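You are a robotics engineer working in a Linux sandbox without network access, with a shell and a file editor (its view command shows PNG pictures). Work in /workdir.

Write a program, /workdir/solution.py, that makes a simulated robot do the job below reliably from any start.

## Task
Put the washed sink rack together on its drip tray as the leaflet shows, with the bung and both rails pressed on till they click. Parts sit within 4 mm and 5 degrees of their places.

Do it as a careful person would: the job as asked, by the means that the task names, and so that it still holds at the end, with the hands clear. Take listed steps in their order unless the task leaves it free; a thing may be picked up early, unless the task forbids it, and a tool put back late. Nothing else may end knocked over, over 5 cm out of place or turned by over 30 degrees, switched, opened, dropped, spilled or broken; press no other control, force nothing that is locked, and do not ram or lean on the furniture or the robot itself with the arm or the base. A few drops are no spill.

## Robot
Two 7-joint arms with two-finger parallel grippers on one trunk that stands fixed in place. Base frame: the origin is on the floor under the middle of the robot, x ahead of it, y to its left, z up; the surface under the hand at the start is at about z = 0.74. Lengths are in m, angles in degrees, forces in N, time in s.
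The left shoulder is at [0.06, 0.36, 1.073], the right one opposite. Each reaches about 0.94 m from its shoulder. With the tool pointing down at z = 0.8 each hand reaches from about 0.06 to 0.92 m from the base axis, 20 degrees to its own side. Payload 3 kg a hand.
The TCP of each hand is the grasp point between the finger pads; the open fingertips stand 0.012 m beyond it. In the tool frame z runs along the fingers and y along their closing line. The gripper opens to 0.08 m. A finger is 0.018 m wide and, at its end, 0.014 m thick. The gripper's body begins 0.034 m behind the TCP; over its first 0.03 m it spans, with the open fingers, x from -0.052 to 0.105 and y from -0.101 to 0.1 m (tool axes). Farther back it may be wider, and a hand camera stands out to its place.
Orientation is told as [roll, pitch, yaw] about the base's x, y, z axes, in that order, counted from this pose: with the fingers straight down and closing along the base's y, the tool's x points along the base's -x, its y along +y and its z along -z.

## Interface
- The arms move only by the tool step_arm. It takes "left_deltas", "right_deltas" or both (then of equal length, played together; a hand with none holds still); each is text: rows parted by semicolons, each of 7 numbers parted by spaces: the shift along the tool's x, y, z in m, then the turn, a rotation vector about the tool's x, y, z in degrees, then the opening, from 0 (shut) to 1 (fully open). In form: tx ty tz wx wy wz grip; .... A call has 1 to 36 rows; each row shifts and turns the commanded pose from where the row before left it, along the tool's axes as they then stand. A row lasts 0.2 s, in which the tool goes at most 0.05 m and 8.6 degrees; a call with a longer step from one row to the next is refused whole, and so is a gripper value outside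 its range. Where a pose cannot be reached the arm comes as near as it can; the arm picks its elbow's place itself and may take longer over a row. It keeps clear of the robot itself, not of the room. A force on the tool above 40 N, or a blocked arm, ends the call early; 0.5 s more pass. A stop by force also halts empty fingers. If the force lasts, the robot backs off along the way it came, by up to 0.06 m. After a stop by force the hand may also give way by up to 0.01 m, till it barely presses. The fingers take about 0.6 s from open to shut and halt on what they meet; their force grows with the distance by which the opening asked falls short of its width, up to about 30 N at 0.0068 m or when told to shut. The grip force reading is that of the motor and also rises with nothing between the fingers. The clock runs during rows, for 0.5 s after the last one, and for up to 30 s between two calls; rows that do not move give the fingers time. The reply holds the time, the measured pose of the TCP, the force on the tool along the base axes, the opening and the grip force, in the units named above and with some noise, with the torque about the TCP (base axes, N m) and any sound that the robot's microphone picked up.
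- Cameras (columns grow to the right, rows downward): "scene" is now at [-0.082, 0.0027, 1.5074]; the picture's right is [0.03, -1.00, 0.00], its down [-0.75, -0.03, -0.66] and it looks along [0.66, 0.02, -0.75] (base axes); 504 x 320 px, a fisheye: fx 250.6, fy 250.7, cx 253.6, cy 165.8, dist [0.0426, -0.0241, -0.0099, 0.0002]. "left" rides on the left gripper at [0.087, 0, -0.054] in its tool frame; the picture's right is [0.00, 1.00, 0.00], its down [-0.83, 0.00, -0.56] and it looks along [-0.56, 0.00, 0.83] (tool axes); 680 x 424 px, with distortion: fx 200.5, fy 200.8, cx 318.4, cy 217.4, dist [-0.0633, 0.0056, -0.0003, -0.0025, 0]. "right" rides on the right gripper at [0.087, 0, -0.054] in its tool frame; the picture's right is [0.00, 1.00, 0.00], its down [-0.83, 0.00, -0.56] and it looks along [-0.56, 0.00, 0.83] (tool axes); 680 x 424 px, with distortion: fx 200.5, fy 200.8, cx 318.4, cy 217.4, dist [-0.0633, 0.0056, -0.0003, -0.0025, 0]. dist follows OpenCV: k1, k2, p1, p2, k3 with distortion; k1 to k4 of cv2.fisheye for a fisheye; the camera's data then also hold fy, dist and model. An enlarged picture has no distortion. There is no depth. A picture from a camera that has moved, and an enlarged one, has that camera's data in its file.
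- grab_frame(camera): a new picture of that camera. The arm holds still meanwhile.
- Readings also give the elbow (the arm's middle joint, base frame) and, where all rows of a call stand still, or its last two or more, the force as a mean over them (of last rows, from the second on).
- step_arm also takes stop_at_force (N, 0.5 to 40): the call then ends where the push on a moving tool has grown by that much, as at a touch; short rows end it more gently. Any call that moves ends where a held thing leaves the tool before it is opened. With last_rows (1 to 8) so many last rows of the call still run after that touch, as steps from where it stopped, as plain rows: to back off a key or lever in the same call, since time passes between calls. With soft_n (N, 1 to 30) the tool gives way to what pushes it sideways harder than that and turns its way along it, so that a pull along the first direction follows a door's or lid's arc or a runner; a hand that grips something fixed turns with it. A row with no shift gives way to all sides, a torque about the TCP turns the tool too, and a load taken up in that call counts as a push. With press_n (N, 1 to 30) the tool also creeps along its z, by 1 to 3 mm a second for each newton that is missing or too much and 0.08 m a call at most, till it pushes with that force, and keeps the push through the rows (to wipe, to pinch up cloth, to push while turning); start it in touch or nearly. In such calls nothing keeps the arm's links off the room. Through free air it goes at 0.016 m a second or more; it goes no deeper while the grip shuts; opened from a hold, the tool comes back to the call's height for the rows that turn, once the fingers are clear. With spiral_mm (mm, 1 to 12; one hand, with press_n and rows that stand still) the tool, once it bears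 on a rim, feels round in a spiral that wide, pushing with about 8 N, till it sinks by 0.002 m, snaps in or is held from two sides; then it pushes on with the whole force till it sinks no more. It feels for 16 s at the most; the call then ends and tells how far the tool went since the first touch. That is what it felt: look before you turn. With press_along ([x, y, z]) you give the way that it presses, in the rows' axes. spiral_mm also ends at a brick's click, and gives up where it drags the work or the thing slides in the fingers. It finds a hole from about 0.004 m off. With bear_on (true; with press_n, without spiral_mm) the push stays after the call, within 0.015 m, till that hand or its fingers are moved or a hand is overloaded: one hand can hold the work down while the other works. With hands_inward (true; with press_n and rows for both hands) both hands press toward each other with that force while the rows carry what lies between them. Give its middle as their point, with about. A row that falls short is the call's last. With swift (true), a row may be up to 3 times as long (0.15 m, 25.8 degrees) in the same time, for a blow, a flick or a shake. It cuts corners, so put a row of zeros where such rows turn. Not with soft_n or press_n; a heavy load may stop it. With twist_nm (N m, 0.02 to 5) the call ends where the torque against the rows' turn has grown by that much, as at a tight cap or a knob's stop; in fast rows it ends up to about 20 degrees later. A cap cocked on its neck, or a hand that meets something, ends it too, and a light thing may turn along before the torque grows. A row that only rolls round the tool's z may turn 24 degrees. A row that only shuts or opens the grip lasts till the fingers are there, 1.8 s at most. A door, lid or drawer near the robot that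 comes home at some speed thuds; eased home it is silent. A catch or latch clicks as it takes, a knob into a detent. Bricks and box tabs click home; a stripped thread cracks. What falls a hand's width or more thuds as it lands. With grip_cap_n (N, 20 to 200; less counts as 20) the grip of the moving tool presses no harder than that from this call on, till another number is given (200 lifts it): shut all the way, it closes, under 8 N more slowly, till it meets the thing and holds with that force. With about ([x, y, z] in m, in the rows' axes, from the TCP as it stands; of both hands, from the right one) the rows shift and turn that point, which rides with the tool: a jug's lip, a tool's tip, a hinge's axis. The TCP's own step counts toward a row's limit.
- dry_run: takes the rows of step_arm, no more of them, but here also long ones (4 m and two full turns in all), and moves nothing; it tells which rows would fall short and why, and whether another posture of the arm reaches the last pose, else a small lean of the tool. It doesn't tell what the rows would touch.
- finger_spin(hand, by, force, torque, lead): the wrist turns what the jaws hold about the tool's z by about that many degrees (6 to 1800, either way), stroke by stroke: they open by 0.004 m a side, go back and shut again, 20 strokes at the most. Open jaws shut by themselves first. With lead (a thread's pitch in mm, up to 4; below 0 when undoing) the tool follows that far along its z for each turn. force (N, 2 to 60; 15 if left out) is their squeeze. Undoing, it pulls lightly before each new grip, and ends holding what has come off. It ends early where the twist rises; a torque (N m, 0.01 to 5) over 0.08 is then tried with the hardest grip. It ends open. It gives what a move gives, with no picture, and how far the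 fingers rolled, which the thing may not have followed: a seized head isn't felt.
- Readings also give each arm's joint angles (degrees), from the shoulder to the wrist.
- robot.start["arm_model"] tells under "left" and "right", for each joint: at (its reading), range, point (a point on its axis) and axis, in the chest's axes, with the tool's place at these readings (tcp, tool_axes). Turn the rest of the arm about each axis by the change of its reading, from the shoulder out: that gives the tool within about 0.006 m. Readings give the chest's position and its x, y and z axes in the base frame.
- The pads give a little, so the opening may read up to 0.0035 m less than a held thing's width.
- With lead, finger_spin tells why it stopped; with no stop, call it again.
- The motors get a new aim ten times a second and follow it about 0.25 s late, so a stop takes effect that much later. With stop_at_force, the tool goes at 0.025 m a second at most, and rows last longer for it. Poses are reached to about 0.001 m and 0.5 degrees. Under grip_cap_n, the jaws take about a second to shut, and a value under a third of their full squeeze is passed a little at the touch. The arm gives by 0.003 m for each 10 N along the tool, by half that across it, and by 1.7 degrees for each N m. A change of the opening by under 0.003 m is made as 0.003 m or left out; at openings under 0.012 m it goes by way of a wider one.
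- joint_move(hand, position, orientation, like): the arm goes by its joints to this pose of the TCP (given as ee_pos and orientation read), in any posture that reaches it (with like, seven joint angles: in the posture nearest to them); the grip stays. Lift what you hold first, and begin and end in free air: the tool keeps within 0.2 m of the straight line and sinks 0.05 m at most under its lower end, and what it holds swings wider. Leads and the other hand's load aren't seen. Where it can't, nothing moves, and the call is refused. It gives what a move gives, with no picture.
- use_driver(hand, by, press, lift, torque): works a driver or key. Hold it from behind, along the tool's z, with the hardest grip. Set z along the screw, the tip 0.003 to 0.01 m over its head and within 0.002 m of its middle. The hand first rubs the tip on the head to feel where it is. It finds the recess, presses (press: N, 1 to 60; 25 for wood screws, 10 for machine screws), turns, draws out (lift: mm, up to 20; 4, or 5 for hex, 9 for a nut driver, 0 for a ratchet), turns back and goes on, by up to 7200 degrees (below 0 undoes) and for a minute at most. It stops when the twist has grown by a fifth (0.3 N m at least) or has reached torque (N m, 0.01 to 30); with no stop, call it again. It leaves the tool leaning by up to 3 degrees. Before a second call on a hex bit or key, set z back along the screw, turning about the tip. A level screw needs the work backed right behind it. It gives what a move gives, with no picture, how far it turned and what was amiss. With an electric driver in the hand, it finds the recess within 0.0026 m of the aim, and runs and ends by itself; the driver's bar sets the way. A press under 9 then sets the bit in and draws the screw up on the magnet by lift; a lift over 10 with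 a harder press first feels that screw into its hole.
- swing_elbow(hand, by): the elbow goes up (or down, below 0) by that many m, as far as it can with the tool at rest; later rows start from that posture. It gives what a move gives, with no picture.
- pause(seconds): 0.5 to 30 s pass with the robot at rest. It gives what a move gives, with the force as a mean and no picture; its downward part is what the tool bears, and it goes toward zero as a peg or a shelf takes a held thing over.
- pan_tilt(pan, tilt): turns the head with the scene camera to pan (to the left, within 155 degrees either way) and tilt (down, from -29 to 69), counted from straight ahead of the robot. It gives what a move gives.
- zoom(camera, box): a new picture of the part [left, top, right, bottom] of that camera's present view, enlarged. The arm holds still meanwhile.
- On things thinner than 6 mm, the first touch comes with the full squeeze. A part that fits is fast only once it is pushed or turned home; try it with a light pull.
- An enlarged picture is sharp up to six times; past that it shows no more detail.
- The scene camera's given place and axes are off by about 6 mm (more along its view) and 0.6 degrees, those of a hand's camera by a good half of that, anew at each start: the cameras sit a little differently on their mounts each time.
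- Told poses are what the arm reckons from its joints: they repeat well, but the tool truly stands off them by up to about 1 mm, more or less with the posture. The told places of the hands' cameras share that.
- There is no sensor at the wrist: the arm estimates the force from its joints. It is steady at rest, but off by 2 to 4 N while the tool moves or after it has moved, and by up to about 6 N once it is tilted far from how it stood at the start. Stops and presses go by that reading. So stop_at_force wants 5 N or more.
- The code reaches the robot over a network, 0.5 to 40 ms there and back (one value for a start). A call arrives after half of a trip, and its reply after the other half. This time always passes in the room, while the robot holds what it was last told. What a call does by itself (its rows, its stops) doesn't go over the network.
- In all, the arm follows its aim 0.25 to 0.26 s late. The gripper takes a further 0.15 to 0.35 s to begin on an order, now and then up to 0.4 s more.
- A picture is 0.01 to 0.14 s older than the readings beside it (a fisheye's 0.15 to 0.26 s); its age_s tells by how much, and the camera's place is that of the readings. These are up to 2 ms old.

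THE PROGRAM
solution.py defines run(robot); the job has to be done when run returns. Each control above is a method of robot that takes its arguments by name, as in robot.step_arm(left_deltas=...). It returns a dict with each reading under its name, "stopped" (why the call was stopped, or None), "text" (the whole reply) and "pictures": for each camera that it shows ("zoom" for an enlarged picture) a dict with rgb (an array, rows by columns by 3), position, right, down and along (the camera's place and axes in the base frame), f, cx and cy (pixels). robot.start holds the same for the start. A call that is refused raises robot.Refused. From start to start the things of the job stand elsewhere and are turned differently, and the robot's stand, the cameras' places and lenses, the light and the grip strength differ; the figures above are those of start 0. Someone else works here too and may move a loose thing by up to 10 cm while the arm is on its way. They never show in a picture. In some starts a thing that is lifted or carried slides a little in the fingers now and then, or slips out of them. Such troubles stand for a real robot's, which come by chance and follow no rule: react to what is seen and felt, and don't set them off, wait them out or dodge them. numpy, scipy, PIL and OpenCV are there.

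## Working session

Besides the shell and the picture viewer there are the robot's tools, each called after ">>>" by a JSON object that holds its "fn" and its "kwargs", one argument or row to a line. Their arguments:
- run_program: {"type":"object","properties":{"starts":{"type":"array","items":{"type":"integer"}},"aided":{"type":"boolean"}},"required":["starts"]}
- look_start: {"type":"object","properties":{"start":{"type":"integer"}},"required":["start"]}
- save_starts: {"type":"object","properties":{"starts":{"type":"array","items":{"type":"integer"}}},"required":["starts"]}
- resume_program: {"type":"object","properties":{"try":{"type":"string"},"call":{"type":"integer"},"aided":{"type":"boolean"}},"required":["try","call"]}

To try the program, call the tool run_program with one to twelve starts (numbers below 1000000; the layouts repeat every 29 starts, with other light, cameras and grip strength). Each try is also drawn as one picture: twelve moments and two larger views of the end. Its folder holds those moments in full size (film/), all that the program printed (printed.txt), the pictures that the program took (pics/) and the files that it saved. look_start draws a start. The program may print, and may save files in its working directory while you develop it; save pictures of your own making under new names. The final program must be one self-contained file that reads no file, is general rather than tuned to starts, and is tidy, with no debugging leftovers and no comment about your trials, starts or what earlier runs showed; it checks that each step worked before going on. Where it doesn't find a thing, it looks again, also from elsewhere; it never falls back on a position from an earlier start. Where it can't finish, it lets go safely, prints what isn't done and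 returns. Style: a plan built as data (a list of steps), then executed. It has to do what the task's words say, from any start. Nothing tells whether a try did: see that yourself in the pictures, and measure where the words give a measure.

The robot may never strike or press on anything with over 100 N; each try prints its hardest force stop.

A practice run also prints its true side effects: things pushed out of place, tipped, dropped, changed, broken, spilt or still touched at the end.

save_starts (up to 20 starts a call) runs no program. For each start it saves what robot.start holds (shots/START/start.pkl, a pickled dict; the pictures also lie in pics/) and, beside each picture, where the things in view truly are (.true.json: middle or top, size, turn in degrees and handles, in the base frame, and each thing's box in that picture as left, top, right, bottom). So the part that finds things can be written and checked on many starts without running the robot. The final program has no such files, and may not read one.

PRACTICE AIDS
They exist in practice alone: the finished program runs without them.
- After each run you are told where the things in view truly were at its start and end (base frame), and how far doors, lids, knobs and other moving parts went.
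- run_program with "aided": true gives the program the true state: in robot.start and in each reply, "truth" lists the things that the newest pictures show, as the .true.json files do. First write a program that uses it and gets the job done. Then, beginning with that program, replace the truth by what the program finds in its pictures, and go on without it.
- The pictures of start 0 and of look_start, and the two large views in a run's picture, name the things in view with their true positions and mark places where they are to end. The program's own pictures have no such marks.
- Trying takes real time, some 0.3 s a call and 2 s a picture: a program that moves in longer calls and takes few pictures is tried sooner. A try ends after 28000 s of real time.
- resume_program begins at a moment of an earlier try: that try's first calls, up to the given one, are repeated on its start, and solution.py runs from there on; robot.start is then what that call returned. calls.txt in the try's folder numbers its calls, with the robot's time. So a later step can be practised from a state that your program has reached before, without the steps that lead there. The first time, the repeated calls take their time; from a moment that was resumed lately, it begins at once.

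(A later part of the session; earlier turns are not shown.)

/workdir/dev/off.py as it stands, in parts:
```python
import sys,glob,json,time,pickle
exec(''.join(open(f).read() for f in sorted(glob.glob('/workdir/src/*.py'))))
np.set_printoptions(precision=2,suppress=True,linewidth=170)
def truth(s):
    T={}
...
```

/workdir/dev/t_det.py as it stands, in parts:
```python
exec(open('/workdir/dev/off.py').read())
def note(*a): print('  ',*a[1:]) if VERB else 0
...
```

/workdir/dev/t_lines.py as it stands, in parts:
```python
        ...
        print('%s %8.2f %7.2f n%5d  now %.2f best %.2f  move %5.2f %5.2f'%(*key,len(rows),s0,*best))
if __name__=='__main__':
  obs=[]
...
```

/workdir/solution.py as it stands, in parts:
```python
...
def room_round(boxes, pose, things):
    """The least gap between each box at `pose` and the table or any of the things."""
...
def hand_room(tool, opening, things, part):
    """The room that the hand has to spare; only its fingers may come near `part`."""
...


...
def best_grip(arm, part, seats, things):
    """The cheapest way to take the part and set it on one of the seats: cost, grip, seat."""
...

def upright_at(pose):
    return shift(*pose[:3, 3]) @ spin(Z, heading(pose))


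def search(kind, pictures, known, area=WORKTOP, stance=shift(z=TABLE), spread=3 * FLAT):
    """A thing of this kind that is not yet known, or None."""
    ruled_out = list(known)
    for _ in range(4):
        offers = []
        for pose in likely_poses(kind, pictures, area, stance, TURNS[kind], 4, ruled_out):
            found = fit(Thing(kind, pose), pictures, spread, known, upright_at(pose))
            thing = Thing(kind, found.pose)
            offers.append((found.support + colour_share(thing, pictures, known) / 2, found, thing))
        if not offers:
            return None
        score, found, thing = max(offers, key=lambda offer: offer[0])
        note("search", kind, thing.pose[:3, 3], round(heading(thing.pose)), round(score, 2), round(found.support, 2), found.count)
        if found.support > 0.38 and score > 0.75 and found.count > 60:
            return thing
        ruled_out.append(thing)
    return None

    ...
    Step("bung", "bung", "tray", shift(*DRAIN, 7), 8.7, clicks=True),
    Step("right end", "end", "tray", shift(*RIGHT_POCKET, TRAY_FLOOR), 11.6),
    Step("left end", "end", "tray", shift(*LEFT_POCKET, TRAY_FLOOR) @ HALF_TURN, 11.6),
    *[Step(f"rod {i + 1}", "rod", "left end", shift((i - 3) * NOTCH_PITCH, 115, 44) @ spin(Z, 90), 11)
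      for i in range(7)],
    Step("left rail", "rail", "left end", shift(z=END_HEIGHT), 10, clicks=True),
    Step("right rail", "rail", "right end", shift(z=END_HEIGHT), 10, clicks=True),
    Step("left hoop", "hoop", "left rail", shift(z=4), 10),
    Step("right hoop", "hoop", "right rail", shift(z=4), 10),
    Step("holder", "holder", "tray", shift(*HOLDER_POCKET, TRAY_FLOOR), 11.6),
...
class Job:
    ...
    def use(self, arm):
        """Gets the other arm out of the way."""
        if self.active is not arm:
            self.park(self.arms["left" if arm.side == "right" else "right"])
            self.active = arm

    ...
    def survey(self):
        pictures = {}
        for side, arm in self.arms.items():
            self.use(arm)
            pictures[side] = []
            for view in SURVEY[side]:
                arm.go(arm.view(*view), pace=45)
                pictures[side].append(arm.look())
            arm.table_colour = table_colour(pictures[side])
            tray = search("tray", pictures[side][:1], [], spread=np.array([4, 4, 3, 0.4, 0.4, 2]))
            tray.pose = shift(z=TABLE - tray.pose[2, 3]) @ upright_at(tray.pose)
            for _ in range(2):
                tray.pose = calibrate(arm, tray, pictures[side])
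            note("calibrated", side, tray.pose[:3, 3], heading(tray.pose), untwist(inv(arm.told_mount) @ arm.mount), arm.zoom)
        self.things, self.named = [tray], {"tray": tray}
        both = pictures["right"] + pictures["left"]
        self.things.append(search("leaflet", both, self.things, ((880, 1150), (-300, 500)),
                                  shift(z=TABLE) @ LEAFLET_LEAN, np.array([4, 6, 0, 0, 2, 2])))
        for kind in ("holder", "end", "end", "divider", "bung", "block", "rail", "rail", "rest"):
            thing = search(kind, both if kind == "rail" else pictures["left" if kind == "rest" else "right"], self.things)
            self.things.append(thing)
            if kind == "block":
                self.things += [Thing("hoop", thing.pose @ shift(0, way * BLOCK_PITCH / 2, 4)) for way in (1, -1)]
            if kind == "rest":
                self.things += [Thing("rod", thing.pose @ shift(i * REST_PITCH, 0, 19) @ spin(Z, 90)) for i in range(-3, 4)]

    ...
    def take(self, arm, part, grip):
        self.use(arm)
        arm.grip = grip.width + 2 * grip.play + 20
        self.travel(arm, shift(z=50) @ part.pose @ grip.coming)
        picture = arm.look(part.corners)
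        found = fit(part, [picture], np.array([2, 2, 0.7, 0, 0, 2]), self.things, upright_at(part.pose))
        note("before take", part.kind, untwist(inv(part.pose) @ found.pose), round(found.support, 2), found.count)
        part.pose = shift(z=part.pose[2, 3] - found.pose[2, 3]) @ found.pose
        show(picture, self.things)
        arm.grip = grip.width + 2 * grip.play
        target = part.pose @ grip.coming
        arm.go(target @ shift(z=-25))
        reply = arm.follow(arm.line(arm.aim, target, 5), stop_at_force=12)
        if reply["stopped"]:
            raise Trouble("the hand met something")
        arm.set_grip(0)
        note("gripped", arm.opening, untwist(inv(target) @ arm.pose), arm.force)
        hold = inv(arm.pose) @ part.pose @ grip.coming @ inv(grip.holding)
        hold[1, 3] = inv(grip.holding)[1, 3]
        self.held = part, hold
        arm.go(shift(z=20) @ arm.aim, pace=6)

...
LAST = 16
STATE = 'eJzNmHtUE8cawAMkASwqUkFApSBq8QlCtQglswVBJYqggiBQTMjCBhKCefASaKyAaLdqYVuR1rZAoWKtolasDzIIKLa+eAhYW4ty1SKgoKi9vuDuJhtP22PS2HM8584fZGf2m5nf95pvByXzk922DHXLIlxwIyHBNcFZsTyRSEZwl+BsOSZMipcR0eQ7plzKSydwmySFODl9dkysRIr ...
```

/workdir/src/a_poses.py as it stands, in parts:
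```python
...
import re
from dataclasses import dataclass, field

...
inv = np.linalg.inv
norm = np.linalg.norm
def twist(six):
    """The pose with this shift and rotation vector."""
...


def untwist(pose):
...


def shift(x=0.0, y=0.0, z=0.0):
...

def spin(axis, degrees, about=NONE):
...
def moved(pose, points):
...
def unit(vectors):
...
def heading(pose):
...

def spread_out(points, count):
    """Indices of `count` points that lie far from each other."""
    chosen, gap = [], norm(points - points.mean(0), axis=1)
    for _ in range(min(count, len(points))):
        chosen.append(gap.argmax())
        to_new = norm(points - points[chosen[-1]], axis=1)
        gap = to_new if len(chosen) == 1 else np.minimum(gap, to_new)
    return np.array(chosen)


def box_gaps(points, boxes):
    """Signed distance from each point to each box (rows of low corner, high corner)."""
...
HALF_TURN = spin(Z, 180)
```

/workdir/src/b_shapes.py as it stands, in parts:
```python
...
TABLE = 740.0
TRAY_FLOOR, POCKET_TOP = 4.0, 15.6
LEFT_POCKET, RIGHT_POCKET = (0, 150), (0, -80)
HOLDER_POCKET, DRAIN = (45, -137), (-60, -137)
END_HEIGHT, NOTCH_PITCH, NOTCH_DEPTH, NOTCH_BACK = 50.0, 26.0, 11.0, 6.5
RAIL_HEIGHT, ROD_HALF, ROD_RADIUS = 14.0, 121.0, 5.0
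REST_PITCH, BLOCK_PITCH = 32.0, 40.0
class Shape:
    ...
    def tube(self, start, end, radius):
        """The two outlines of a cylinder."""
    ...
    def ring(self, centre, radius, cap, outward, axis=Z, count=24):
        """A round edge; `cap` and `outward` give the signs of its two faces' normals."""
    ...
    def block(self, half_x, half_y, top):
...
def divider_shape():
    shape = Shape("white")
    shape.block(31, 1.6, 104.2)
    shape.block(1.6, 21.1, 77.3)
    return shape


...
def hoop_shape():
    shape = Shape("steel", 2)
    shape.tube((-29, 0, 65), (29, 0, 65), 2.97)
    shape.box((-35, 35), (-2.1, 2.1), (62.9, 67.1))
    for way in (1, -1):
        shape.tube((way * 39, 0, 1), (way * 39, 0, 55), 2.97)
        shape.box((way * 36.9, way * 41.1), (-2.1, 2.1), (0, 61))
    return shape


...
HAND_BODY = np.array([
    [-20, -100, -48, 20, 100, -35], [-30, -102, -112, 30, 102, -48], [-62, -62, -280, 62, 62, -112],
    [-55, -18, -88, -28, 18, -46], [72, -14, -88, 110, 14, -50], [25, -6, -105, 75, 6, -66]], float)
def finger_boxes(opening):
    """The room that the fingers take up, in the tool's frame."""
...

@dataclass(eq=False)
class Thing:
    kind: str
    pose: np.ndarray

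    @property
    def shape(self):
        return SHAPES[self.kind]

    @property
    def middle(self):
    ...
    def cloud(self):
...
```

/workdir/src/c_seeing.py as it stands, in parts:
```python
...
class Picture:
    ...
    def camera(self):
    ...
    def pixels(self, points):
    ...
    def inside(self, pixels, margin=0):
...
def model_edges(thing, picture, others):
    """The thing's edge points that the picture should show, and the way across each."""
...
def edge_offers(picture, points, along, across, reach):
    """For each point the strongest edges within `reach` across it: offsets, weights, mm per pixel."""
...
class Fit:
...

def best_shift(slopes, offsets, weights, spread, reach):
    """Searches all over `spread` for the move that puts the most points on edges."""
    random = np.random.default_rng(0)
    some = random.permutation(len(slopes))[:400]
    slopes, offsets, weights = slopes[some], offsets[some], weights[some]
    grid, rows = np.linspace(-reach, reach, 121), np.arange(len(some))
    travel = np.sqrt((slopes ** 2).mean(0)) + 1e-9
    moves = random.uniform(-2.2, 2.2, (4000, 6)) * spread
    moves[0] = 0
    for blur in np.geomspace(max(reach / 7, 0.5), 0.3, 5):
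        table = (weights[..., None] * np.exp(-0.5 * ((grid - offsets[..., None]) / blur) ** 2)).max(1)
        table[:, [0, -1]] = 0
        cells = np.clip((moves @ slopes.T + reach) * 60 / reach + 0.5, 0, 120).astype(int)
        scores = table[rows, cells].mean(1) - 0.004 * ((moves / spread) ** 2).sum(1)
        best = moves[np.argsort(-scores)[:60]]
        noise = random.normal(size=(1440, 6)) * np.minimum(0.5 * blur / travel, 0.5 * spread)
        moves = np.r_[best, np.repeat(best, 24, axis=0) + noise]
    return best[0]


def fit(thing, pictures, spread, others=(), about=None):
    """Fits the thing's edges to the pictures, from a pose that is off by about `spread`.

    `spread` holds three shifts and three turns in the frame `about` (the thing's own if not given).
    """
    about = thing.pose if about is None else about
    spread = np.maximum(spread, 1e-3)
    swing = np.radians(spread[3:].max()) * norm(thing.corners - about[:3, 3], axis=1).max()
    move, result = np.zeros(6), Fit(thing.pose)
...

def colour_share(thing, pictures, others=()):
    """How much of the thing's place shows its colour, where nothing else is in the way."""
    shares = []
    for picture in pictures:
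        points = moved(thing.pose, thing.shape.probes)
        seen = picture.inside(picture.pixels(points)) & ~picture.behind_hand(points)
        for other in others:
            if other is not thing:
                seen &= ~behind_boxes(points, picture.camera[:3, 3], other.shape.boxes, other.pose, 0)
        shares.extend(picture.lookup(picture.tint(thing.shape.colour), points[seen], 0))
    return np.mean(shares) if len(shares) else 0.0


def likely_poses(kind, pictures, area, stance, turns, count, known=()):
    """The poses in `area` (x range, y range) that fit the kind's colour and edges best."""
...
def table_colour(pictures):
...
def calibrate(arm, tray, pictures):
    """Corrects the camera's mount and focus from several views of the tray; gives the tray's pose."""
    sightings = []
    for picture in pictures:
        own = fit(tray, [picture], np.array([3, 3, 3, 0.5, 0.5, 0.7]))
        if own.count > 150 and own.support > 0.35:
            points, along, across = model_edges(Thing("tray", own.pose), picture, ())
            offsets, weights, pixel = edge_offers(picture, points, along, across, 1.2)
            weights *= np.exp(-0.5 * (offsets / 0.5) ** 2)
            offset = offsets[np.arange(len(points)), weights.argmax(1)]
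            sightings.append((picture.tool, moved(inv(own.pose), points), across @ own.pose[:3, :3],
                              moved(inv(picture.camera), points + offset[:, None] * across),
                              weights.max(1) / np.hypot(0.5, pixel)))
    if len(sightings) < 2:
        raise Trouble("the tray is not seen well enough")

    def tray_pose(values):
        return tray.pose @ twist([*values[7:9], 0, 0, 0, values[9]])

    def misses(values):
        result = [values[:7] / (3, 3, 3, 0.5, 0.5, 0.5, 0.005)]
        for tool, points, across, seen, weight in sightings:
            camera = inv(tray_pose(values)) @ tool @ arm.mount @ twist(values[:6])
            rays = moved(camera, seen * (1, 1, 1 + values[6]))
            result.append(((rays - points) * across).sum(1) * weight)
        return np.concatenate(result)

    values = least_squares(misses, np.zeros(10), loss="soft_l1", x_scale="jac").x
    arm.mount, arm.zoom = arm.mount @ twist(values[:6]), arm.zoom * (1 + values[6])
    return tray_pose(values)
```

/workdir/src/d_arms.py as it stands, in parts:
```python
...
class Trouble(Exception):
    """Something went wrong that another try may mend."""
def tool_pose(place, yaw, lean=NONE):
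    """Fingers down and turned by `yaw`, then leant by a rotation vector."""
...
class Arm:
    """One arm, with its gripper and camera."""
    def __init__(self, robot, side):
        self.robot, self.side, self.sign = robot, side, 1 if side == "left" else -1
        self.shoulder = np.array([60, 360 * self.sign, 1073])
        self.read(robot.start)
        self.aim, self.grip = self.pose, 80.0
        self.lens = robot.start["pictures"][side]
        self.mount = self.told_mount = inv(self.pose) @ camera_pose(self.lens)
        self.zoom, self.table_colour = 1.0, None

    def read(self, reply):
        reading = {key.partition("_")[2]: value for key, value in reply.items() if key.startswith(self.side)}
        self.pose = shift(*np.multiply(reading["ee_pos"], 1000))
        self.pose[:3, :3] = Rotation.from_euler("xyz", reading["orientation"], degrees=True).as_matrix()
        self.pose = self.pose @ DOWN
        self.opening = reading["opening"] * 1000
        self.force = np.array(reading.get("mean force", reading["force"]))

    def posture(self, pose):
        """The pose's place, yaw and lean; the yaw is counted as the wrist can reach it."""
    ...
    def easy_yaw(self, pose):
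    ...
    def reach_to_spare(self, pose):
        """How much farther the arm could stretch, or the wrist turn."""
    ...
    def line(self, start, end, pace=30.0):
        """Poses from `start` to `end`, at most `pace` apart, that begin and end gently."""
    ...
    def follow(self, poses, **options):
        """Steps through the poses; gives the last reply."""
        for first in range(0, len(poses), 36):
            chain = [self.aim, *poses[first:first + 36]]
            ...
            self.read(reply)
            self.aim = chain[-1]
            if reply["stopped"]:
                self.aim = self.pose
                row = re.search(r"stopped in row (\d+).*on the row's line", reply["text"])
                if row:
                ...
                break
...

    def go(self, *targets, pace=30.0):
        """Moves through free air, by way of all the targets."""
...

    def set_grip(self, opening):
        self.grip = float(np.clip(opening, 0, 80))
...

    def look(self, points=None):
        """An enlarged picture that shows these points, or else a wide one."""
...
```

View /tmp/m.png

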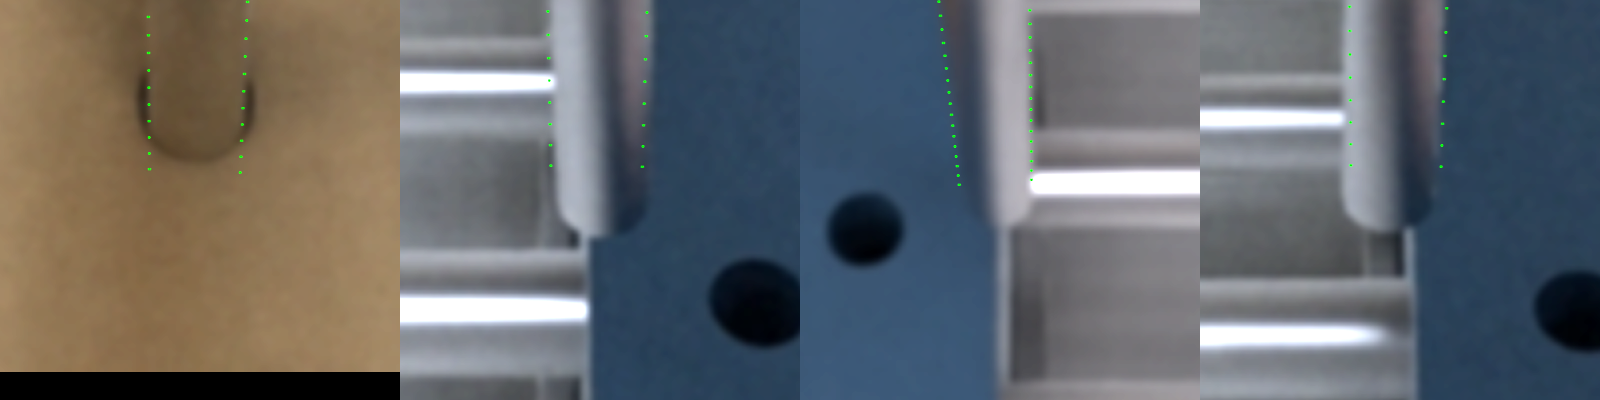

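```bash
cd /workdir; mkdir -p old; cp -r src old/src_draft
python3 - <<'E'
import re
def sub(fn,a,b):
    s=open(fn).read(); assert s.count(a)==1,(fn,a,s.count(a)); open(fn,'w').write(s.replace(a,b))
sub('src/b_shapes.py','''    shape.block(31, 1.6, 104.2)
    shape.block(1.6, 21.1, 77.3)''','''    shape.block(31, 1.6, 104.5)
    shape.block(1.6, 21.1, 85)''')
sub('src/b_shapes.py','''        shape.tube((way * 39, 0, 1), (way * 39, 0, 55), 2.97)
''','''        shape.tube((way * 39, 0, 1), (way * 39, 0, 55), 2.97)
        shape.ring(np.r_[way * 39, 0, 0.3], 2.9, -1, 1)
''')
sub('src/a_poses.py','from dataclasses import dataclass, field','from dataclasses import dataclass')
sub('src/a_poses.py','''def spread_out(''','''def upright_at(pose):
    return shift(*pose[:3, 3]) @ spin(Z, heading(pose))


def spread_out(''')
s=open('src/c_seeing.py').read()
a=s.index('@dataclass\nclass Fit'); b=s.index('def best_shift')
s=s[:a]+'''@dataclass
class Fit:
    """A move, and the share and the number of the model's edge points that the pictures bear out."""
    move: np.ndarray
    support: float = 0.0
    count: int = 0


'''+s[b:]
a=s.index('def fit('); b=s.index('def colour_share')
s=s[:a]+'''def fit(group, pictures, spread, others=(), about=None):
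    """The move that lays the edges of a group of things on those in the pictures.

    `spread` tells how far off the group may be: three shifts and three turns in the frame `about`.
    """
    about = upright_at(group[0].pose) if about is None else about
    spread = np.maximum(spread, 1e-3)
    radius = max(norm(thing.corners - about[:3, 3], axis=1).max() for thing in group)
    wide = np.clip(2.5 * np.hypot(spread[:3].max(), np.radians(spread[3:].max()) * radius), 2, 16)
    move, rest = np.zeros(6), [other for other in others if other not in group]
    for stage, reach in enumerate((wide, 2.0, 1.2)):
        trial = [Thing(thing.kind, about @ twist(move) @ inv(about) @ thing.pose) for thing in group]
        parts = []
        for picture, thing in itertools.product(pictures, trial):
            points, along, across = model_edges(thing, picture, trial + rest)
            if len(points):
                way = across @ about[:3, :3]
                slopes = np.c_[way, np.radians(np.cross(moved(inv(about), points) - move[:3], way))]
                parts.append((slopes, *edge_offers(picture, points, along, across, reach)))
        if sum(len(part[0]) for part in parts) < 12:
            return Fit(np.eye(4))
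        slopes, offsets, weights, pixel = map(np.concatenate, zip(*parts))
        if stage == 0:
            move = best_shift(slopes, offsets, weights, spread, reach)
            continue
        step = np.zeros(6)
        for blur in (0.6, 0.5, 0.4, 0.3) if stage == 1 else (0.35, 0.3, 0.25, 0.25):
            blur = np.hypot(blur, 0.45 * pixel)
            near = weights * np.exp(-0.5 * ((offsets - (slopes @ step)[:, None]) / blur[:, None]) ** 2)
            total = near.sum(1) + 1e-9
            trusted = slopes.T * total / (total + 0.25) / (1.0 + (2 * pixel) ** 2)
            pull = trusted @ ((near * offsets).sum(1) / total)
            step = np.linalg.solve(trusted @ slopes + np.diag(spread ** -2.0), pull - move / spread ** 2)
        move = move + step
    return Fit(about @ twist(move) @ inv(about), np.minimum(total, 1).mean(), len(total))


def near_or_far_fit(group, pictures, spread, others, about=None):
    """The fit within `spread`, unless one farther off is clearly better."""
    near, far = (fit(group, pictures, spread * times, others, about) for times in (1, 3.5))
    return far if far.support > near.support + 0.06 and far.count > 0.7 * near.count else near


'''+s[b:]
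s=s.replace('''        own = fit(tray, [picture], np.array([3, 3, 3, 0.5, 0.5, 0.7]))
        if own.count > 150 and own.support > 0.35:
            points, along, across = model_edges(Thing("tray", own.pose), picture, ())''','''        found = fit([tray], [picture], np.array([3, 3, 3, 0.5, 0.5, 0.7]))
        if found.count > 150 and found.support > 0.35:
            pose = found.move @ tray.pose
            points, along, across = model_edges(Thing("tray", pose), picture, ())''')
s=s.replace('moved(inv(own.pose), points), across @ own.pose[:3, :3]','moved(inv(pose), points), across @ pose[:3, :3]')
open('src/c_seeing.py','w').write(s)

sub('src/d_arms.py','''        self.zoom, self.table_colour = 1.0, None
''','''        self.zoom, self.table_colour, self.clicks = 1.0, None, 0
''')
sub('src/d_arms.py','''        self.force = np.array(reading.get("mean force", reading["force"]))
''','''        self.force = np.array(reading.get("mean force", reading["force"]))  #dev
''')
sub('src/d_arms.py','''            self.aim = chain[-1]
''','''            self.aim = chain[-1]
            self.clicks += bool(re.search(r"heard:.*(snap|click)", reply["text"]))
''')
sub('src/d_arms.py','''    def set_grip(''','''    def feel(self, target, force, pace):
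        """Moves toward the target until something pushes back with this force; tells whether it did."""
        return bool(self.follow(self.line(self.aim, target, pace), stop_at_force=force)["stopped"])

    def set_grip(''')
s=open('src/d_arms.py').read()
s+='''
    def over(self, spot, yaw):
        """The tool's pose, within reach, for a wide picture of the table round `spot`."""
        pose = self.view((*spot[:2], TABLE), 270, yaw)
        inward = shift(*10 * unit((self.shoulder - spot) * (1, 1, 0)))
        for _ in range(25):
            if self.reach_to_spare(pose) < 10:
                pose = inward @ pose
        return pose
'''
open('src/d_arms.py','w').write(s)
E
cat > src/f_scene.py <<'E'

# ---------------------------------------------------------------------------- scene

WORKTOP = ((490, 990), (-560, 720))
BEHIND_WORKTOP = ((880, 1150), (-300, 500))
FLAT, FREE = np.array([1, 1, 0, 0, 0, 1]), np.array([1, 1, 1, 0.5, 0.5, 0.5])
TALLEST = TABLE + 125

# Target, distance, yaw and lean of each arm's looks over the table.
SURVEY = {
    "right": [((730, 70, TABLE), 290, 25, 10), ((760, 20, TABLE), 270, 85, 12), ((760, -290, TABLE), 300, 75, 0),
              ((740, -240, TABLE), 330, 0, 0), ((760, -220, TABLE), 300, -60, 0), ((700, 50, TABLE), 300, -35, 6)],
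    "left": [((760, 130, TABLE), 290, -25, 8), ((700, 140, TABLE), 300, 45, 6), ((760, 450, TABLE), 330, 0, 0),
             ((770, 230, TABLE), 280, -85, 5)]}

# What is to be found on the table, the most striking things first.
STOCK = ("leaflet", "holder", "end", "end", "divider", "bung", "block", "rail", "rail", "rest")

# How each kind rests on the table, and the turns about the vertical at which to look for it.
STANCES = {"rod": shift(z=ROD_RADIUS), "hoop": shift(z=3) @ spin(X, 90), "leaflet": spin(Y, 25)}
TURNS = {"tray": range(0, 360, 3), "leaflet": range(-32, 33, 4), "holder": range(0, 180, 8),
         "end": range(0, 360, 4), "divider": range(0, 180, 8), "rail": range(0, 180, 4), "bung": [0],
         "block": range(0, 180, 6), "rest": range(0, 180, 3), "rod": range(0, 180, 2), "hoop": range(0, 360, 6)}

# The parts that a support carries at first, and where.
CARRIED = {"block": ("hoop", [shift(0, way * BLOCK_PITCH / 2, 4) for way in (1, -1)]),
           "rest": ("rod", [shift(i * REST_PITCH, 0, 19) @ spin(Z, 90) for i in range(-3, 4)])}


def search(kind, pictures, known, area=WORKTOP):
    """A thing of this kind that is not yet known, or None."""
    area = BEHIND_WORKTOP if kind == "leaflet" else area
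    spread = {"tray": np.array([4, 4, 3, 0.4, 0.4, 2]), "leaflet": np.array([4, 6, 0, 0, 2, 2])}.get(kind, 3 * FLAT)
    stance, ruled_out = shift(z=TABLE) @ STANCES.get(kind, np.eye(4)), list(known)
    for _ in range(4):
        offers = []
        for pose in likely_poses(kind, pictures, area, stance, TURNS[kind], 4, ruled_out):
            found = fit([Thing(kind, pose)], pictures, spread, known)
            thing = Thing(kind, found.move @ pose)
            offers.append((found.support + colour_share(thing, pictures, known) / 2, found, thing))
        if not offers:
            break
        score, found, thing = max(offers, key=lambda offer: offer[0])
        note("search", kind, thing.pose[:3, 3], round(heading(thing.pose)), round(score, 2), round(found.support, 2), found.count)  #dev
        if found.support > 0.38 and score > 0.75 and found.count > 60:
            return thing
        ruled_out.append(thing)
    return None


@dataclass
class Load:
    """A part in a hand: how it was gripped, its pose in the tool's frame, and where it came from."""
    arm: Arm
    part: Thing
    grip: Grip
    hold: np.ndarray
    origin: np.ndarray

    @property
    def pose(self):
        return self.arm.pose @ self.hold

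    def tool_for(self, pose):
        return pose @ inv(self.hold)


class Workplace:
    """The arms, what they know of the table, and how they get about over it."""

    def __init__(self, robot):
        self.arms = {side: Arm(robot, side) for side in ("right", "left")}
        self.things, self.placed = [], {}
        self.active = self.load = None

    def loose(self, *kinds):
        return [thing for thing in self.things if thing.kind in kinds and thing not in self.placed.values()]

    def without(self, *left_out):
        return [thing for thing in self.things if thing not in left_out]

    def with_riders(self, thing):
        """The thing and all that moves with it."""
        if thing.kind == "tray":
            return list(self.placed.values())
        kind, slots = CARRIED.get(thing.kind, (None, []))
        return [thing] + [part for part in self.loose(kind)
                          if any(norm((thing.pose @ slot - part.pose)[:3, 3]) < 12 for slot in slots)]

    def room_at(self, tool, opening):
        """The room round the hand and its load."""
        if not self.load:
            return room_round(np.r_[HAND_BODY, finger_boxes(opening)], tool, self.things).min()
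        others = self.without(self.load.part)
        return min(room_round(np.r_[HAND_BODY, finger_boxes(self.load.grip.width)], tool, others).min(),
                   room_round(self.load.part.shape.boxes, tool @ self.load.hold, others).min())

    def travel(self, arm, target):
        """Up, across and down: an empty hand over everything, a load no higher than needed."""
        lowest = max(arm.aim[2, 3], target[2, 3])
        if not self.load and norm((target - arm.aim)[:2, 3]) > 40:
            lowest = max(lowest, TALLEST + 15)
        for top in lowest + np.arange(0, 250, 12):
            start, end = (shift(z=top - pose[2, 3]) @ pose for pose in (arm.aim, target))
            if all(self.room_at(tool, arm.grip) > 9 for tool in [start, *arm.line(start, end, 14)]):
                break
        arm.go(start, end, target, pace=25 if self.load else 40)

    def park(self, arm):
        self.travel(arm, tool_pose((480, 470 * arm.sign, 1020), 0))

    def use(self, arm):
        """Gets the other arm out of the way."""
        if self.active is not arm:
            self.park(self.arms["left" if arm.side == "right" else "right"])
            self.active = arm

    def look_from(self, arm, pose):
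        self.use(arm)
        arm.grip = 80.0
        self.travel(arm, pose)
        return arm.look()

    def look_all_over(self, arm, nearer=0):
        return [self.look_from(arm, shift(-nearer, nearer * arm.sign / 2) @ arm.view(*view))
                for view in SURVEY[arm.side]]

    def meet_tray(self, arm):
        """Looks over the table until the tray is found and has served to true the arm's camera."""
        for nearer in (0, 40, 80):
            pictures = self.look_all_over(arm, nearer)
            arm.table_colour = table_colour(pictures)
            for picture in pictures:
                tray = search("tray", [picture], [])
                if tray:
                    tray.pose = shift(z=TABLE - tray.pose[2, 3]) @ upright_at(tray.pose)
                    if all(calibrate(arm, tray, pictures) for _ in range(2)):
                        note("calibrated", arm.side, tray.pose[:3, 3], heading(tray.pose), untwist(inv(arm.told_mount) @ arm.mount), arm.zoom)  #dev
                        return tray, pictures
        raise Trouble("the tray is not to be seen")

    def survey(self):
        pictures = {}
        for side, arm in self.arms.items():
            tray, pictures[side] = self.meet_tray(arm)
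        self.things, self.placed = [tray], {"tray": tray}
        missed = [kind for kind in STOCK if not self.add(search(kind, pictures["right"] + pictures["left"], self.things))]
        for kind in missed:
            self.add(self.find(kind))

    def add(self, thing):
        """Takes note of a thing that was found, and of the parts that it carries."""
        if thing:
            kind, slots = CARRIED.get(thing.kind, (None, []))
            self.things += [thing] + [Thing(kind, thing.pose @ slot) for slot in slots]
        return thing

    def find(self, kind, lost=None):
        """Looks for a thing from new places: round where it was lost, then all over. Gives it or None."""
        known = self.without(*(self.with_riders(lost) if lost else ()))
        if lost:
            arm, pictures = self.arms["left" if lost.middle[1] > 60 else "right"], []
            area = [(value - 160, value + 160) for value in lost.middle[:2]]
            for turns in ((45, -40), (95, 5)):
                for turn in turns:
                    yaw = arm.easy_yaw(lost.pose) + turn * arm.sign
                    pictures.append(self.look_from(arm, arm.over(lost.middle, yaw)))
                found = near_or_far_fit([lost], pictures, 1.5 * FREE, known)
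                thing = Thing(kind, found.move @ lost.pose)
                note("again", kind, untwist(inv(lost.pose) @ thing.pose), found.support, colour_share(thing, pictures, known), found.count)  #dev
                if found.support < 0.5 or colour_share(thing, pictures, known) < 0.5:
                    thing = search(kind, pictures, known, area)
                show(pictures[-1], known + [thing] * bool(thing))  #dev
                if thing:
                    return thing
        for nearer, arm in itertools.product((30, 70), self.arms.values()):
            thing = search(kind, self.look_all_over(arm, nearer), known)
            if thing:
                return thing
        return None

    def find_again(self, lost):
        """Looks for a thing that is not where it was thought to be."""
        note("LOST", lost.kind, lost.pose[:3, 3])  #dev
        thing = self.find(lost.kind, lost)
        if thing:
            self.move(self.with_riders(lost), thing.pose @ inv(lost.pose))
        else:
            self.things.remove(lost)

    @staticmethod
    def move(group, move):
        for thing in group:
            thing.pose = move @ thing.pose

    def nothing_moved(self, picture):
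        """Checks the things in a wide picture, and finds again those that are gone."""
        gone = []
        for thing in [self.placed["tray"], *self.loose(*STOCK[1:])]:
            shown = picture.inside(picture.pixels(thing.corners)).mean()
            if shown >= 0.5:
                group = self.with_riders(thing)
                found = fit(group, [picture], np.array([1.5, 1.5, 0, 0, 0, 0.8]), self.things)
                note("  sees", thing.kind, shown, untwist(inv(thing.pose) @ found.move @ thing.pose)[[0, 1, 5]], found.support, found.count, colour_share(thing, [picture], self.things))  #dev
                if found.count > 60 and found.support < 0.36:
                    gone.append(thing)
                elif found.count > 150 and found.support > 0.5 and shown == 1:
                    self.move(group, found.move)
        show(picture, self.things)  #dev
        for thing in gone:
            self.find_again(thing)
        return not gone

    def follow_rack(self, picture, spot):
        """The tray lies loose, so the rack may have slid a little."""
        rack = list(self.placed.values())
        found = near_or_far_fit(rack, [picture], np.array([1, 1, 0, 0, 0, 0.25]), self.things, shift(*spot))
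        note("rack", moved(found.move, spot) - spot, heading(found.move), found.support, found.count)  #dev
        if found.support > 0.45 and found.count > 60:
            self.move(rack, found.move)
E
python3 - <<'E'
def sub(fn,a,b):
    s=open(fn).read(); assert s.count(a)==1,(fn,a,s.count(a)); open(fn,'w').write(s.replace(a,b))
f='/workdir/src/c_seeing.py'
sub(f,'''"""Corrects the camera's mount and focus from several views of the tray; gives the tray's pose."""''','''"""Corrects the camera's mount and focus and the tray's pose from several views; tells whether it could."""''')
sub(f,'''        raise Trouble("the tray is not seen well enough")''','''        return False''')
sub(f,'''    return tray_pose(values)
''','''    tray.pose = tray_pose(values)
    return True
''')
E
cat > src/g_job.py <<'E'

# ------------------------------------------------------------------------------ job

@dataclass
class Step:
    """Put a part of this kind at `place` on the thing named `base`.

    The part goes in by `depth`, and a light push brings it within `slack` of its place.
    """
    name: str
    kind: str
    base: str
    place: np.ndarray
    depth: float
    slack: float = 3.0
    clicks: bool = False


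PLAN = [
    Step("bung", "bung", "tray", shift(*DRAIN, 7), 8.7, slack=10, clicks=True),
    Step("right end", "end", "tray", shift(*RIGHT_POCKET, TRAY_FLOOR), 11.6),
    Step("left end", "end", "tray", shift(*LEFT_POCKET, TRAY_FLOOR) @ HALF_TURN, 11.6),
    *[Step(f"rod {i + 1}", "rod", "left end", shift((i - 3) * NOTCH_PITCH, 115, 44) @ spin(Z, 90), 11)
      for i in range(7)],
    Step("left rail", "rail", "left end", shift(z=END_HEIGHT), 10, slack=4, clicks=True),
    Step("right rail", "rail", "right end", shift(z=END_HEIGHT), 10, slack=4, clicks=True),
    Step("left hoop", "hoop", "left rail", shift(), RAIL_HEIGHT),
    Step("right hoop", "hoop", "right rail", shift(), RAIL_HEIGHT),
    Step("holder", "holder", "tray", shift(*HOLDER_POCKET, TRAY_FLOOR), 11.6),
    Step("divider", "divider", "holder", shift(z=3.3), 86.5),
]

# A hoop changes hands in the right rail, which both arms reach.
HOOP_RELAY = Step("hoop relay", "hoop", "right rail", shift(), RAIL_HEIGHT)

# The turns of a part that leave it looking the same.
ALIKE = {"bung": [spin(Z, turn) for turn in range(0, 360, 10)], "end": [np.eye(4)],
         "rod": [spin(Z, turn) @ spin(X, roll) for turn in (0, 180) for roll in range(-72, 73, 8)],
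         **dict.fromkeys(("rail", "hoop", "holder", "divider"), [np.eye(4), HALF_TURN])}

# How far beside its seat a part is held while both are looked at, so that it doesn't hide the seat.
ASIDE = {"end": 30, "rail": 30, "hoop": 12}

MOVABLE = ("holder", "divider", "end", "bung", "rail")
AWKWARD = 5.0
TRIES = 5


@dataclass
class Choice:
    """A way to take a part to a seat, and what speaks against it."""
    cost: float
    grip: Grip
    seat: np.ndarray
    arm: Arm
    part: Thing


class Job(Workplace):
    """Takes the parts and puts them in."""

    def seats(self, step):
        return [self.placed[step.base].pose @ step.place @ turn for turn in ALIKE[step.kind]]

    def choose(self, parts, seats, things=None):
        choices = [Choice(*best_grip(arm, part, seats, things or self.things), arm, part)
                   for part in parts for arm in self.arms.values()]
        return min(choices, key=lambda choice: choice.cost)

    def candidates(self, step):
        """The loose parts that the step may use; one that lies at the rack comes first."""
        parts = self.loose(step.kind) or [self.add(self.find(step.kind))]
        if not parts[0]:
            raise Trouble(f"no {step.kind} is to be seen")
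        tray = self.placed["tray"]
        bounds = np.r_[tray.shape.low, tray.shape.high + 200 * Z][None]
        parts = [part for part in parts if box_gaps(moved(inv(tray.pose), [part.middle]), bounds) < 0] or parts
        return [min(parts, key=lambda rod: rod.middle[0])] if step.kind == "rod" else parts

    # ---- taking and setting down

    def take(self, choice):
        """Lifts the chosen part; gives False if the choice has to be made anew."""
        arm, part, grip = choice.arm, choice.part, choice.grip
        note("take", part.kind, arm.side, round(choice.cost, 1), grip.coming[:3, 3], arm.posture(part.pose @ grip.coming)[3:], arm.posture(choice.seat @ grip.holding)[3:])  #dev
        if not self.nothing_moved(self.look_from(arm, arm.over(part.middle, arm.posture(part.pose @ grip.coming)[3]))):
            return False
        arm.grip = min(grip.width + 2 * grip.play + 20, 80)
        self.travel(arm, shift(z=50) @ part.pose @ grip.coming)
        picture = arm.look(part.corners)
        found = near_or_far_fit([part], [picture], np.array([1.5, 1.5, 0.5, 0, 0, 1]), self.things)
        note("before take", untwist(inv(part.pose) @ found.move @ part.pose), found.support, found.count)  #dev
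        pose = found.move @ part.pose
        show(picture, self.without(part) + [Thing(part.kind, pose)])  #dev
        if found.support < 0.42:
            self.find_again(part)
            return False
        part.pose = shift(z=part.pose[2, 3] - pose[2, 3]) @ pose
        target, arm.grip = part.pose @ grip.coming, grip.width + 2 * grip.play
        arm.go(target @ shift(z=-25))
        if arm.feel(target, 12, 5) and norm((arm.pose - target)[:3, 3]) > 3:
            raise Trouble(f"the hand met something on its way to the {part.kind}")
        arm.set_grip(0)
        note("gripped", arm.opening, untwist(inv(target) @ arm.pose), arm.force)  #dev
        hold = inv(arm.pose) @ target @ inv(grip.holding)
        hold[1, 3] = inv(grip.holding)[1, 3]
        self.load = Load(arm, part, grip, hold, part.pose)
        self.check_grip()
        arm.go(shift(z=20) @ arm.aim, pace=6)
        self.check_grip()
        return True

    def check_grip(self):
        if not self.holding():
            raise Trouble(f"the {self.load.part.kind} is not in the fingers")

    def holding(self):
        return max(self.load.grip.width - 3.5, 1.2) < self.load.arm.opening < self.load.grip.width + 2.5

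    def let_go(self):
        load, self.load = self.load, None
        load.part.pose = load.pose
        load.arm.set_grip(load.grip.width + 4)
        load.arm.go(load.arm.aim @ shift(z=-25), pace=8)

    def sight_load(self, seat):
        """Locates the part in the fingers, in a picture that also shows the seat."""
        load = self.load
        self.check_grip()
        load.part.pose = load.pose
        surroundings = seat[:3, 3] + 40 * np.array([X, -X, Y, -Y])
        picture = load.arm.look(np.r_[load.part.corners, moved(seat, load.part.shape.corners), surroundings])
        found = near_or_far_fit([load.part], [picture], np.array([1.5, 0.4, 1.5, 0.8, 1.5, 0.4]),
                                self.things, picture.tool)
        note("in hand", untwist(inv(picture.tool) @ found.move @ picture.tool), found.support, found.count)  #dev
        if found.support > 0.4:
            load.part.pose = found.move @ load.part.pose
            load.hold = inv(picture.tool) @ load.part.pose
        return picture

    def set_down(self, pose):
        """Stands the load on the table or wherever else `pose` is."""
        load = self.load
        self.travel(load.arm, shift(z=20) @ load.tool_for(pose))
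        picture = self.sight_load(pose)  #dev
        self.sight_load(pose)  #final
        show(picture, self.things)  #dev
        load.arm.go(shift(z=8) @ load.tool_for(pose), pace=8)
        load.arm.feel(shift(z=-2) @ load.tool_for(pose), 6, 2)
        note("set down", untwist(inv(pose) @ load.pose), load.arm.force)  #dev
        self.let_go()
        load.part.pose = pose

    def free_places(self, part):
        """The nearest places on the table that leave the hand room all round."""
        axes = [np.arange(low + 70, high - 69, 30) for low, high in WORKTOP]
        spots = np.stack(np.meshgrid(*axes), -1).reshape(-1, 2)
        taken = np.concatenate([thing.cloud[::3, :2] for thing in self.things])
        radius = norm(part.shape.high[:2])
        spots = [spot for spot in spots if norm(taken - spot, axis=1).min() > radius + 75]
        spots.sort(key=lambda spot: norm(spot - part.pose[:2, 3]))
        return [shift(*spot - part.pose[:2, 3]) @ part.pose for spot in spots[:12:2]]

    def make_room(self, parts, seats, cost):
        """Sets aside the neighbour that is most in the way of a grip; tells whether there was one."""
        near = [thing for thing in self.loose(*MOVABLE) if thing not in parts
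                and any(norm(part.cloud - thing.middle, axis=1).min() < 130 for part in parts)]
        near.sort(key=lambda thing: -thing.shape.high[2])
        costs = {thing: self.choose(parts, seats, self.without(thing)).cost for thing in near}
        for thing in sorted(near, key=costs.get):
            if costs[thing] < cost - 2 or cost == np.inf:
                choice = self.choose([thing], self.free_places(thing))
                note("make room", thing.kind, cost, costs[thing], choice.cost)  #dev
                if choice.cost < cost:
                    if self.take(choice):
                        self.set_down(choice.seat)
                    return True
        return False

    def fetch(self, step):
        """Takes a part for the step, making room and changing hands if need be; gives its seat."""
        for _ in range(2 * TRIES):
            parts, seats = self.candidates(step), self.seats(step)
            choice, relay = self.choose(parts, seats), False
            if choice.cost > AWKWARD:
                unhindered = self.without(*self.loose(*MOVABLE))
                stages = self.stages(step.kind)
                relay = self.choose(parts, stages, unhindered).cost + AWKWARD < self.choose(parts, seats, unhindered).cost
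                relay &= all(norm(part.middle - stage[:3, 3]) > 60 for part in parts for stage in stages)
                if relay:
                    seats, choice = stages, self.choose(parts, stages)
            if choice.cost > AWKWARD and self.make_room(parts, seats, choice.cost):
                continue
            if choice.cost == np.inf:
                raise Trouble(f"no hand can get at the {step.kind}")
            if self.take(choice):
                if not relay:
                    return choice.seat
                if step.kind == "hoop":
                    self.put_in(HOOP_RELAY, choice.seat)
                else:
                    self.set_down(choice.seat)
        raise Trouble(f"the {step.kind} does not stay where it is seen")

    def stages(self, kind):
        """Places that both arms reach, where a part can change hands."""
        if kind == "hoop":
            return self.seats(HOOP_RELAY) if "right hoop" not in self.placed else []
        floor = [self.placed["tray"].pose @ shift(0, y, TRAY_FLOOR) @ STANCES.get(kind, np.eye(4)) for y in (-35, -20)]
        return [place @ turn for place in floor for turn in (np.eye(4), HALF_TURN)] if "rod 1" not in self.placed else []

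    # ---- putting in

    def line_up(self, step, place):
        """Holds the load near its seat and locates both; gives the seat."""
        load, base = self.load, self.placed[step.base]
        seat = base.pose @ place
        hovers = [shift(0, way * ASIDE.get(step.kind, 0), step.depth + 12) @ load.tool_for(seat) for way in (1, -1, 0)]
        self.travel(load.arm, max(hovers, key=lambda tool: min(
            load.arm.reach_to_spare(tool), self.room_at(tool, load.grip.width), 8)))
        picture = self.sight_load(seat)
        self.follow_rack(picture, seat[:3, 3])
        bases = [thing for thing in self.placed.values() if thing.kind == base.kind]
        found = fit(bases, [picture], np.array([0.5, 0.5, 0.6, 0, 0, 0.15]), self.things, upright_at(seat))
        note("base", moved(found.move, seat[:3, 3]) - seat[:3, 3], heading(found.move), found.support, found.count)  #dev
        show(picture, self.things)  #dev
        return (found.move if found.support > 0.45 else np.eye(4)) @ base.pose @ place

    def lower(self, step, seat):
        """Lowers the load into its seat with a light push; tells whether it went in."""
        load, target = self.load, self.load.tool_for(seat)
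        load.arm.go(shift(z=step.depth + 12) @ target, shift(z=step.depth + 2.5) @ target, pace=8)
        for force in (8, 11):
            load.arm.feel(shift(z=-2) @ target, force, 1.5 if step.depth < 20 else 3)
            note("down", (load.pose - seat)[:3, 3], load.arm.force)  #dev
            self.check_grip()
            if (load.pose - seat)[2, 3] < step.slack:
                return True
        show(self.sight_load(seat), self.things)  #dev
        self.sight_load(seat)  #final
        return (load.pose - seat)[2, 3] < step.slack

    @staticmethod
    def press(arm, force):
        arm.follow([shift(z=-i) @ arm.aim for i in range(1, 30)], stop_at_force=force)

    def press_with_fingertips(self, arm, part, force):
        top = moved(part.pose, part.shape.high[2] * Z)
        self.travel(arm, tool_pose(top + 30 * Z, arm.posture(arm.aim)[3]))
        arm.set_grip(0)
        arm.feel(shift(z=-30) @ arm.aim, 8, 3)
        self.press(arm, force)
        arm.go(shift(z=30) @ arm.aim, pace=8)
        arm.set_grip(40)

    def put_in(self, step, seat):
        """Puts the load in, clicks it home if it has a catch, lets go and sees that it sits."""
        load, base = self.load, self.placed[step.base]
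        arm, place, clicks = load.arm, inv(base.pose) @ seat, load.arm.clicks
        for attempt in range(TRIES):
            seat = self.line_up(step, place)
            if self.lower(step, seat):
                if step.clicks and arm.clicks == clicks:
                    self.press(arm, 28)
                    note("pressed", (load.pose - seat)[:3, 3], arm.clicks - clicks)  #dev
                if not step.clicks or arm.clicks > clicks or attempt > 0:
                    break
            note("RETRY")  #dev
            arm.go(shift(z=step.depth + 12 - (load.pose - seat)[2, 3]) @ arm.aim, pace=6)
        else:
            raise Trouble(f"the {step.name} does not go in")
        self.let_go()
        for force in (28, 35):
            if step.clicks and arm.clicks == clicks:
                note("FINGERTIPS")  #dev
                self.press_with_fingertips(arm, load.part, force)
        self.check_seated(arm, load.part, base, place)
        if step.clicks and arm.clicks == clicks:
            raise Trouble(f"the {step.name} does not click")

    def check_seated(self, arm, part, base, place):
        part.pose = base.pose @ place
        picture = arm.look(np.r_[part.corners, part.middle + 40 * np.array([X, -X, Y, -Y])])
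        self.follow_rack(picture, part.middle)
        part.pose = base.pose @ place
        found = fit([part], [picture], 0.7 * FREE, self.things, shift(*part.middle))
        if found.support < 0.55:
            found = near_or_far_fit([part], [picture], 1.5 * FREE, self.things, shift(*part.middle))
        off = untwist(shift(*-part.middle) @ found.move @ shift(*part.middle))
        note("after", off, found.support, found.count)  #dev
        show(picture, self.things)  #dev
        if found.support < 0.42 or norm(off[:3]) > 3.5 or norm(off[3:]) > 4.5:
            part.pose = found.move @ part.pose
            raise Trouble(f"the {part.kind} does not sit in its place")

    # ---- steps

    def free_hand(self):
        """After a mishap: puts back what is held, or looks for what was lost."""
        arm, load = self.active, self.load
        arm.aim = arm.pose
        if load and self.holding():
            self.set_down(load.origin)
            return
        self.load = None
        if load:
            arm.set_grip(load.grip.width + 4)
        arm.go(arm.aim @ shift(z=-30), pace=8)
        if load:
            load.part.pose = shift(z=load.origin[2, 3] - load.pose[2, 3]) @ load.pose
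            self.find_again(load.part)

    def do(self, step):
        for attempt in range(TRIES):
            try:
                if attempt:
                    self.free_hand()
                seat = self.fetch(step)
                part = self.load.part
                self.put_in(step, seat)
                self.placed[step.name] = part
                return
            except Trouble as trouble:
                print(f"{step.name}: {trouble}")
        raise Trouble(f"the {step.name} failed {TRIES} times")

    def withdraw(self):
        """Leaves both hands empty and clear of the work."""
        if self.load:
            self.free_hand()
        for arm in self.arms.values():
            self.park(arm)


def run(robot):
    job = Job(robot)
    try:
        job.survey()
        for step in PLAN:
            job.do(step)
    except (Trouble, robot.Refused) as trouble:
        print(f"Stopping: {trouble}")
    try:
        job.withdraw()
    except (Trouble, robot.Refused) as trouble:
        print(f"The hands are not clear: {trouble}")
    undone = [step.name for step in PLAN if step.name not in job.placed]
    print("Not done: " + ", ".join(undone) if undone else "The rack is together.")
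E
cat > dev/build.py <<'E'
import sys,glob,base64,zlib,re
# usage: build.py final | build.py LAST [state.pkl] [extra.py]
def source(dev):
    out=[]
    for l in ''.join(open(f).read() for f in sorted(glob.glob('/workdir/src/*.py'))).split('\n'):
        if l.endswith('#dev') and not dev or l.endswith('#final') and dev: continue
        out.append(re.sub(r'  #(dev|final)$','',l))
    return '\n'.join(out)
if __name__=='__main__':
    a=sys.argv[1:]; parts=[source(a[0]!='final')]
    if a[0]!='final':
        st=[x for x in a if x.endswith('.pkl')]
        parts+=[open('/workdir/dev/hooks.py').read(),'LAST = %d\nSTATE = %r\n'%(int(a[0]),base64.b64encode(zlib.compress(open(st[0],'rb').read())).decode() if st else '')]
        parts+=[open(x).read() for x in a if x.endswith('.py')]
    open('/workdir/solution.py','w').write(''.join(parts))
E
cat > dev/hooks.py <<'E'


# ======================= development hooks =======================
import pickle, base64, time, zlib, builtins, traceback
np.set_printoptions(precision=1, suppress=True, linewidth=200)
_calls = [0]; _shown = [0]
def note(*a):
    with open('notes.txt', 'a') as o: builtins.print(_calls[0], *[round(float(x), 2) if isinstance(x, (float, np.floating)) else x for x in a], file=o)
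def print(*a):
    note('!!', *a); builtins.print(_calls[0], *a, flush=True)
def show(pic, things, tag=''):
    im = np.clip(pic.rgb, 0, 255).astype(np.uint8)[:, :, ::-1].copy()
    for t in things:
        P, _, _ = model_edges(t, pic, things)
        for u, v in pic.pixels(P): cv2.circle(im, (int(u * 8), int(v * 8)), 5, (0, 255, 0), -1, cv2.LINE_AA, 3)
    cv2.imwrite('o_%03d%s.jpg' % (_calls[0], tag), cv2.rotate(im, cv2.ROTATE_180))
    pickle.dump([(t.kind, t.pose) for t in things], open('t_%03d%s.pkl' % (_calls[0], tag), 'wb'))
_look = Arm.look
def _spy_look(a, *x, **k):
    pic = _look(a, *x, **k)
    pickle.dump(dict(pose=a.pose, opening=a.opening, mount=a.mount, told_mount=a.told_mount, zoom=a.zoom, table_colour=a.table_colour, side=a.side), open('p_%03d.pkl' % _calls[0], 'wb'))
    return pic
Arm.look = _spy_look
class _Spy:
    def __init__(s, r): s._r = r; s.start = r.start; s.Refused = r.Refused
    def __getattr__(s, n):
        f = getattr(s._r, n)
        def g(**k):
            _calls[0] += 1
            r = f(**k)
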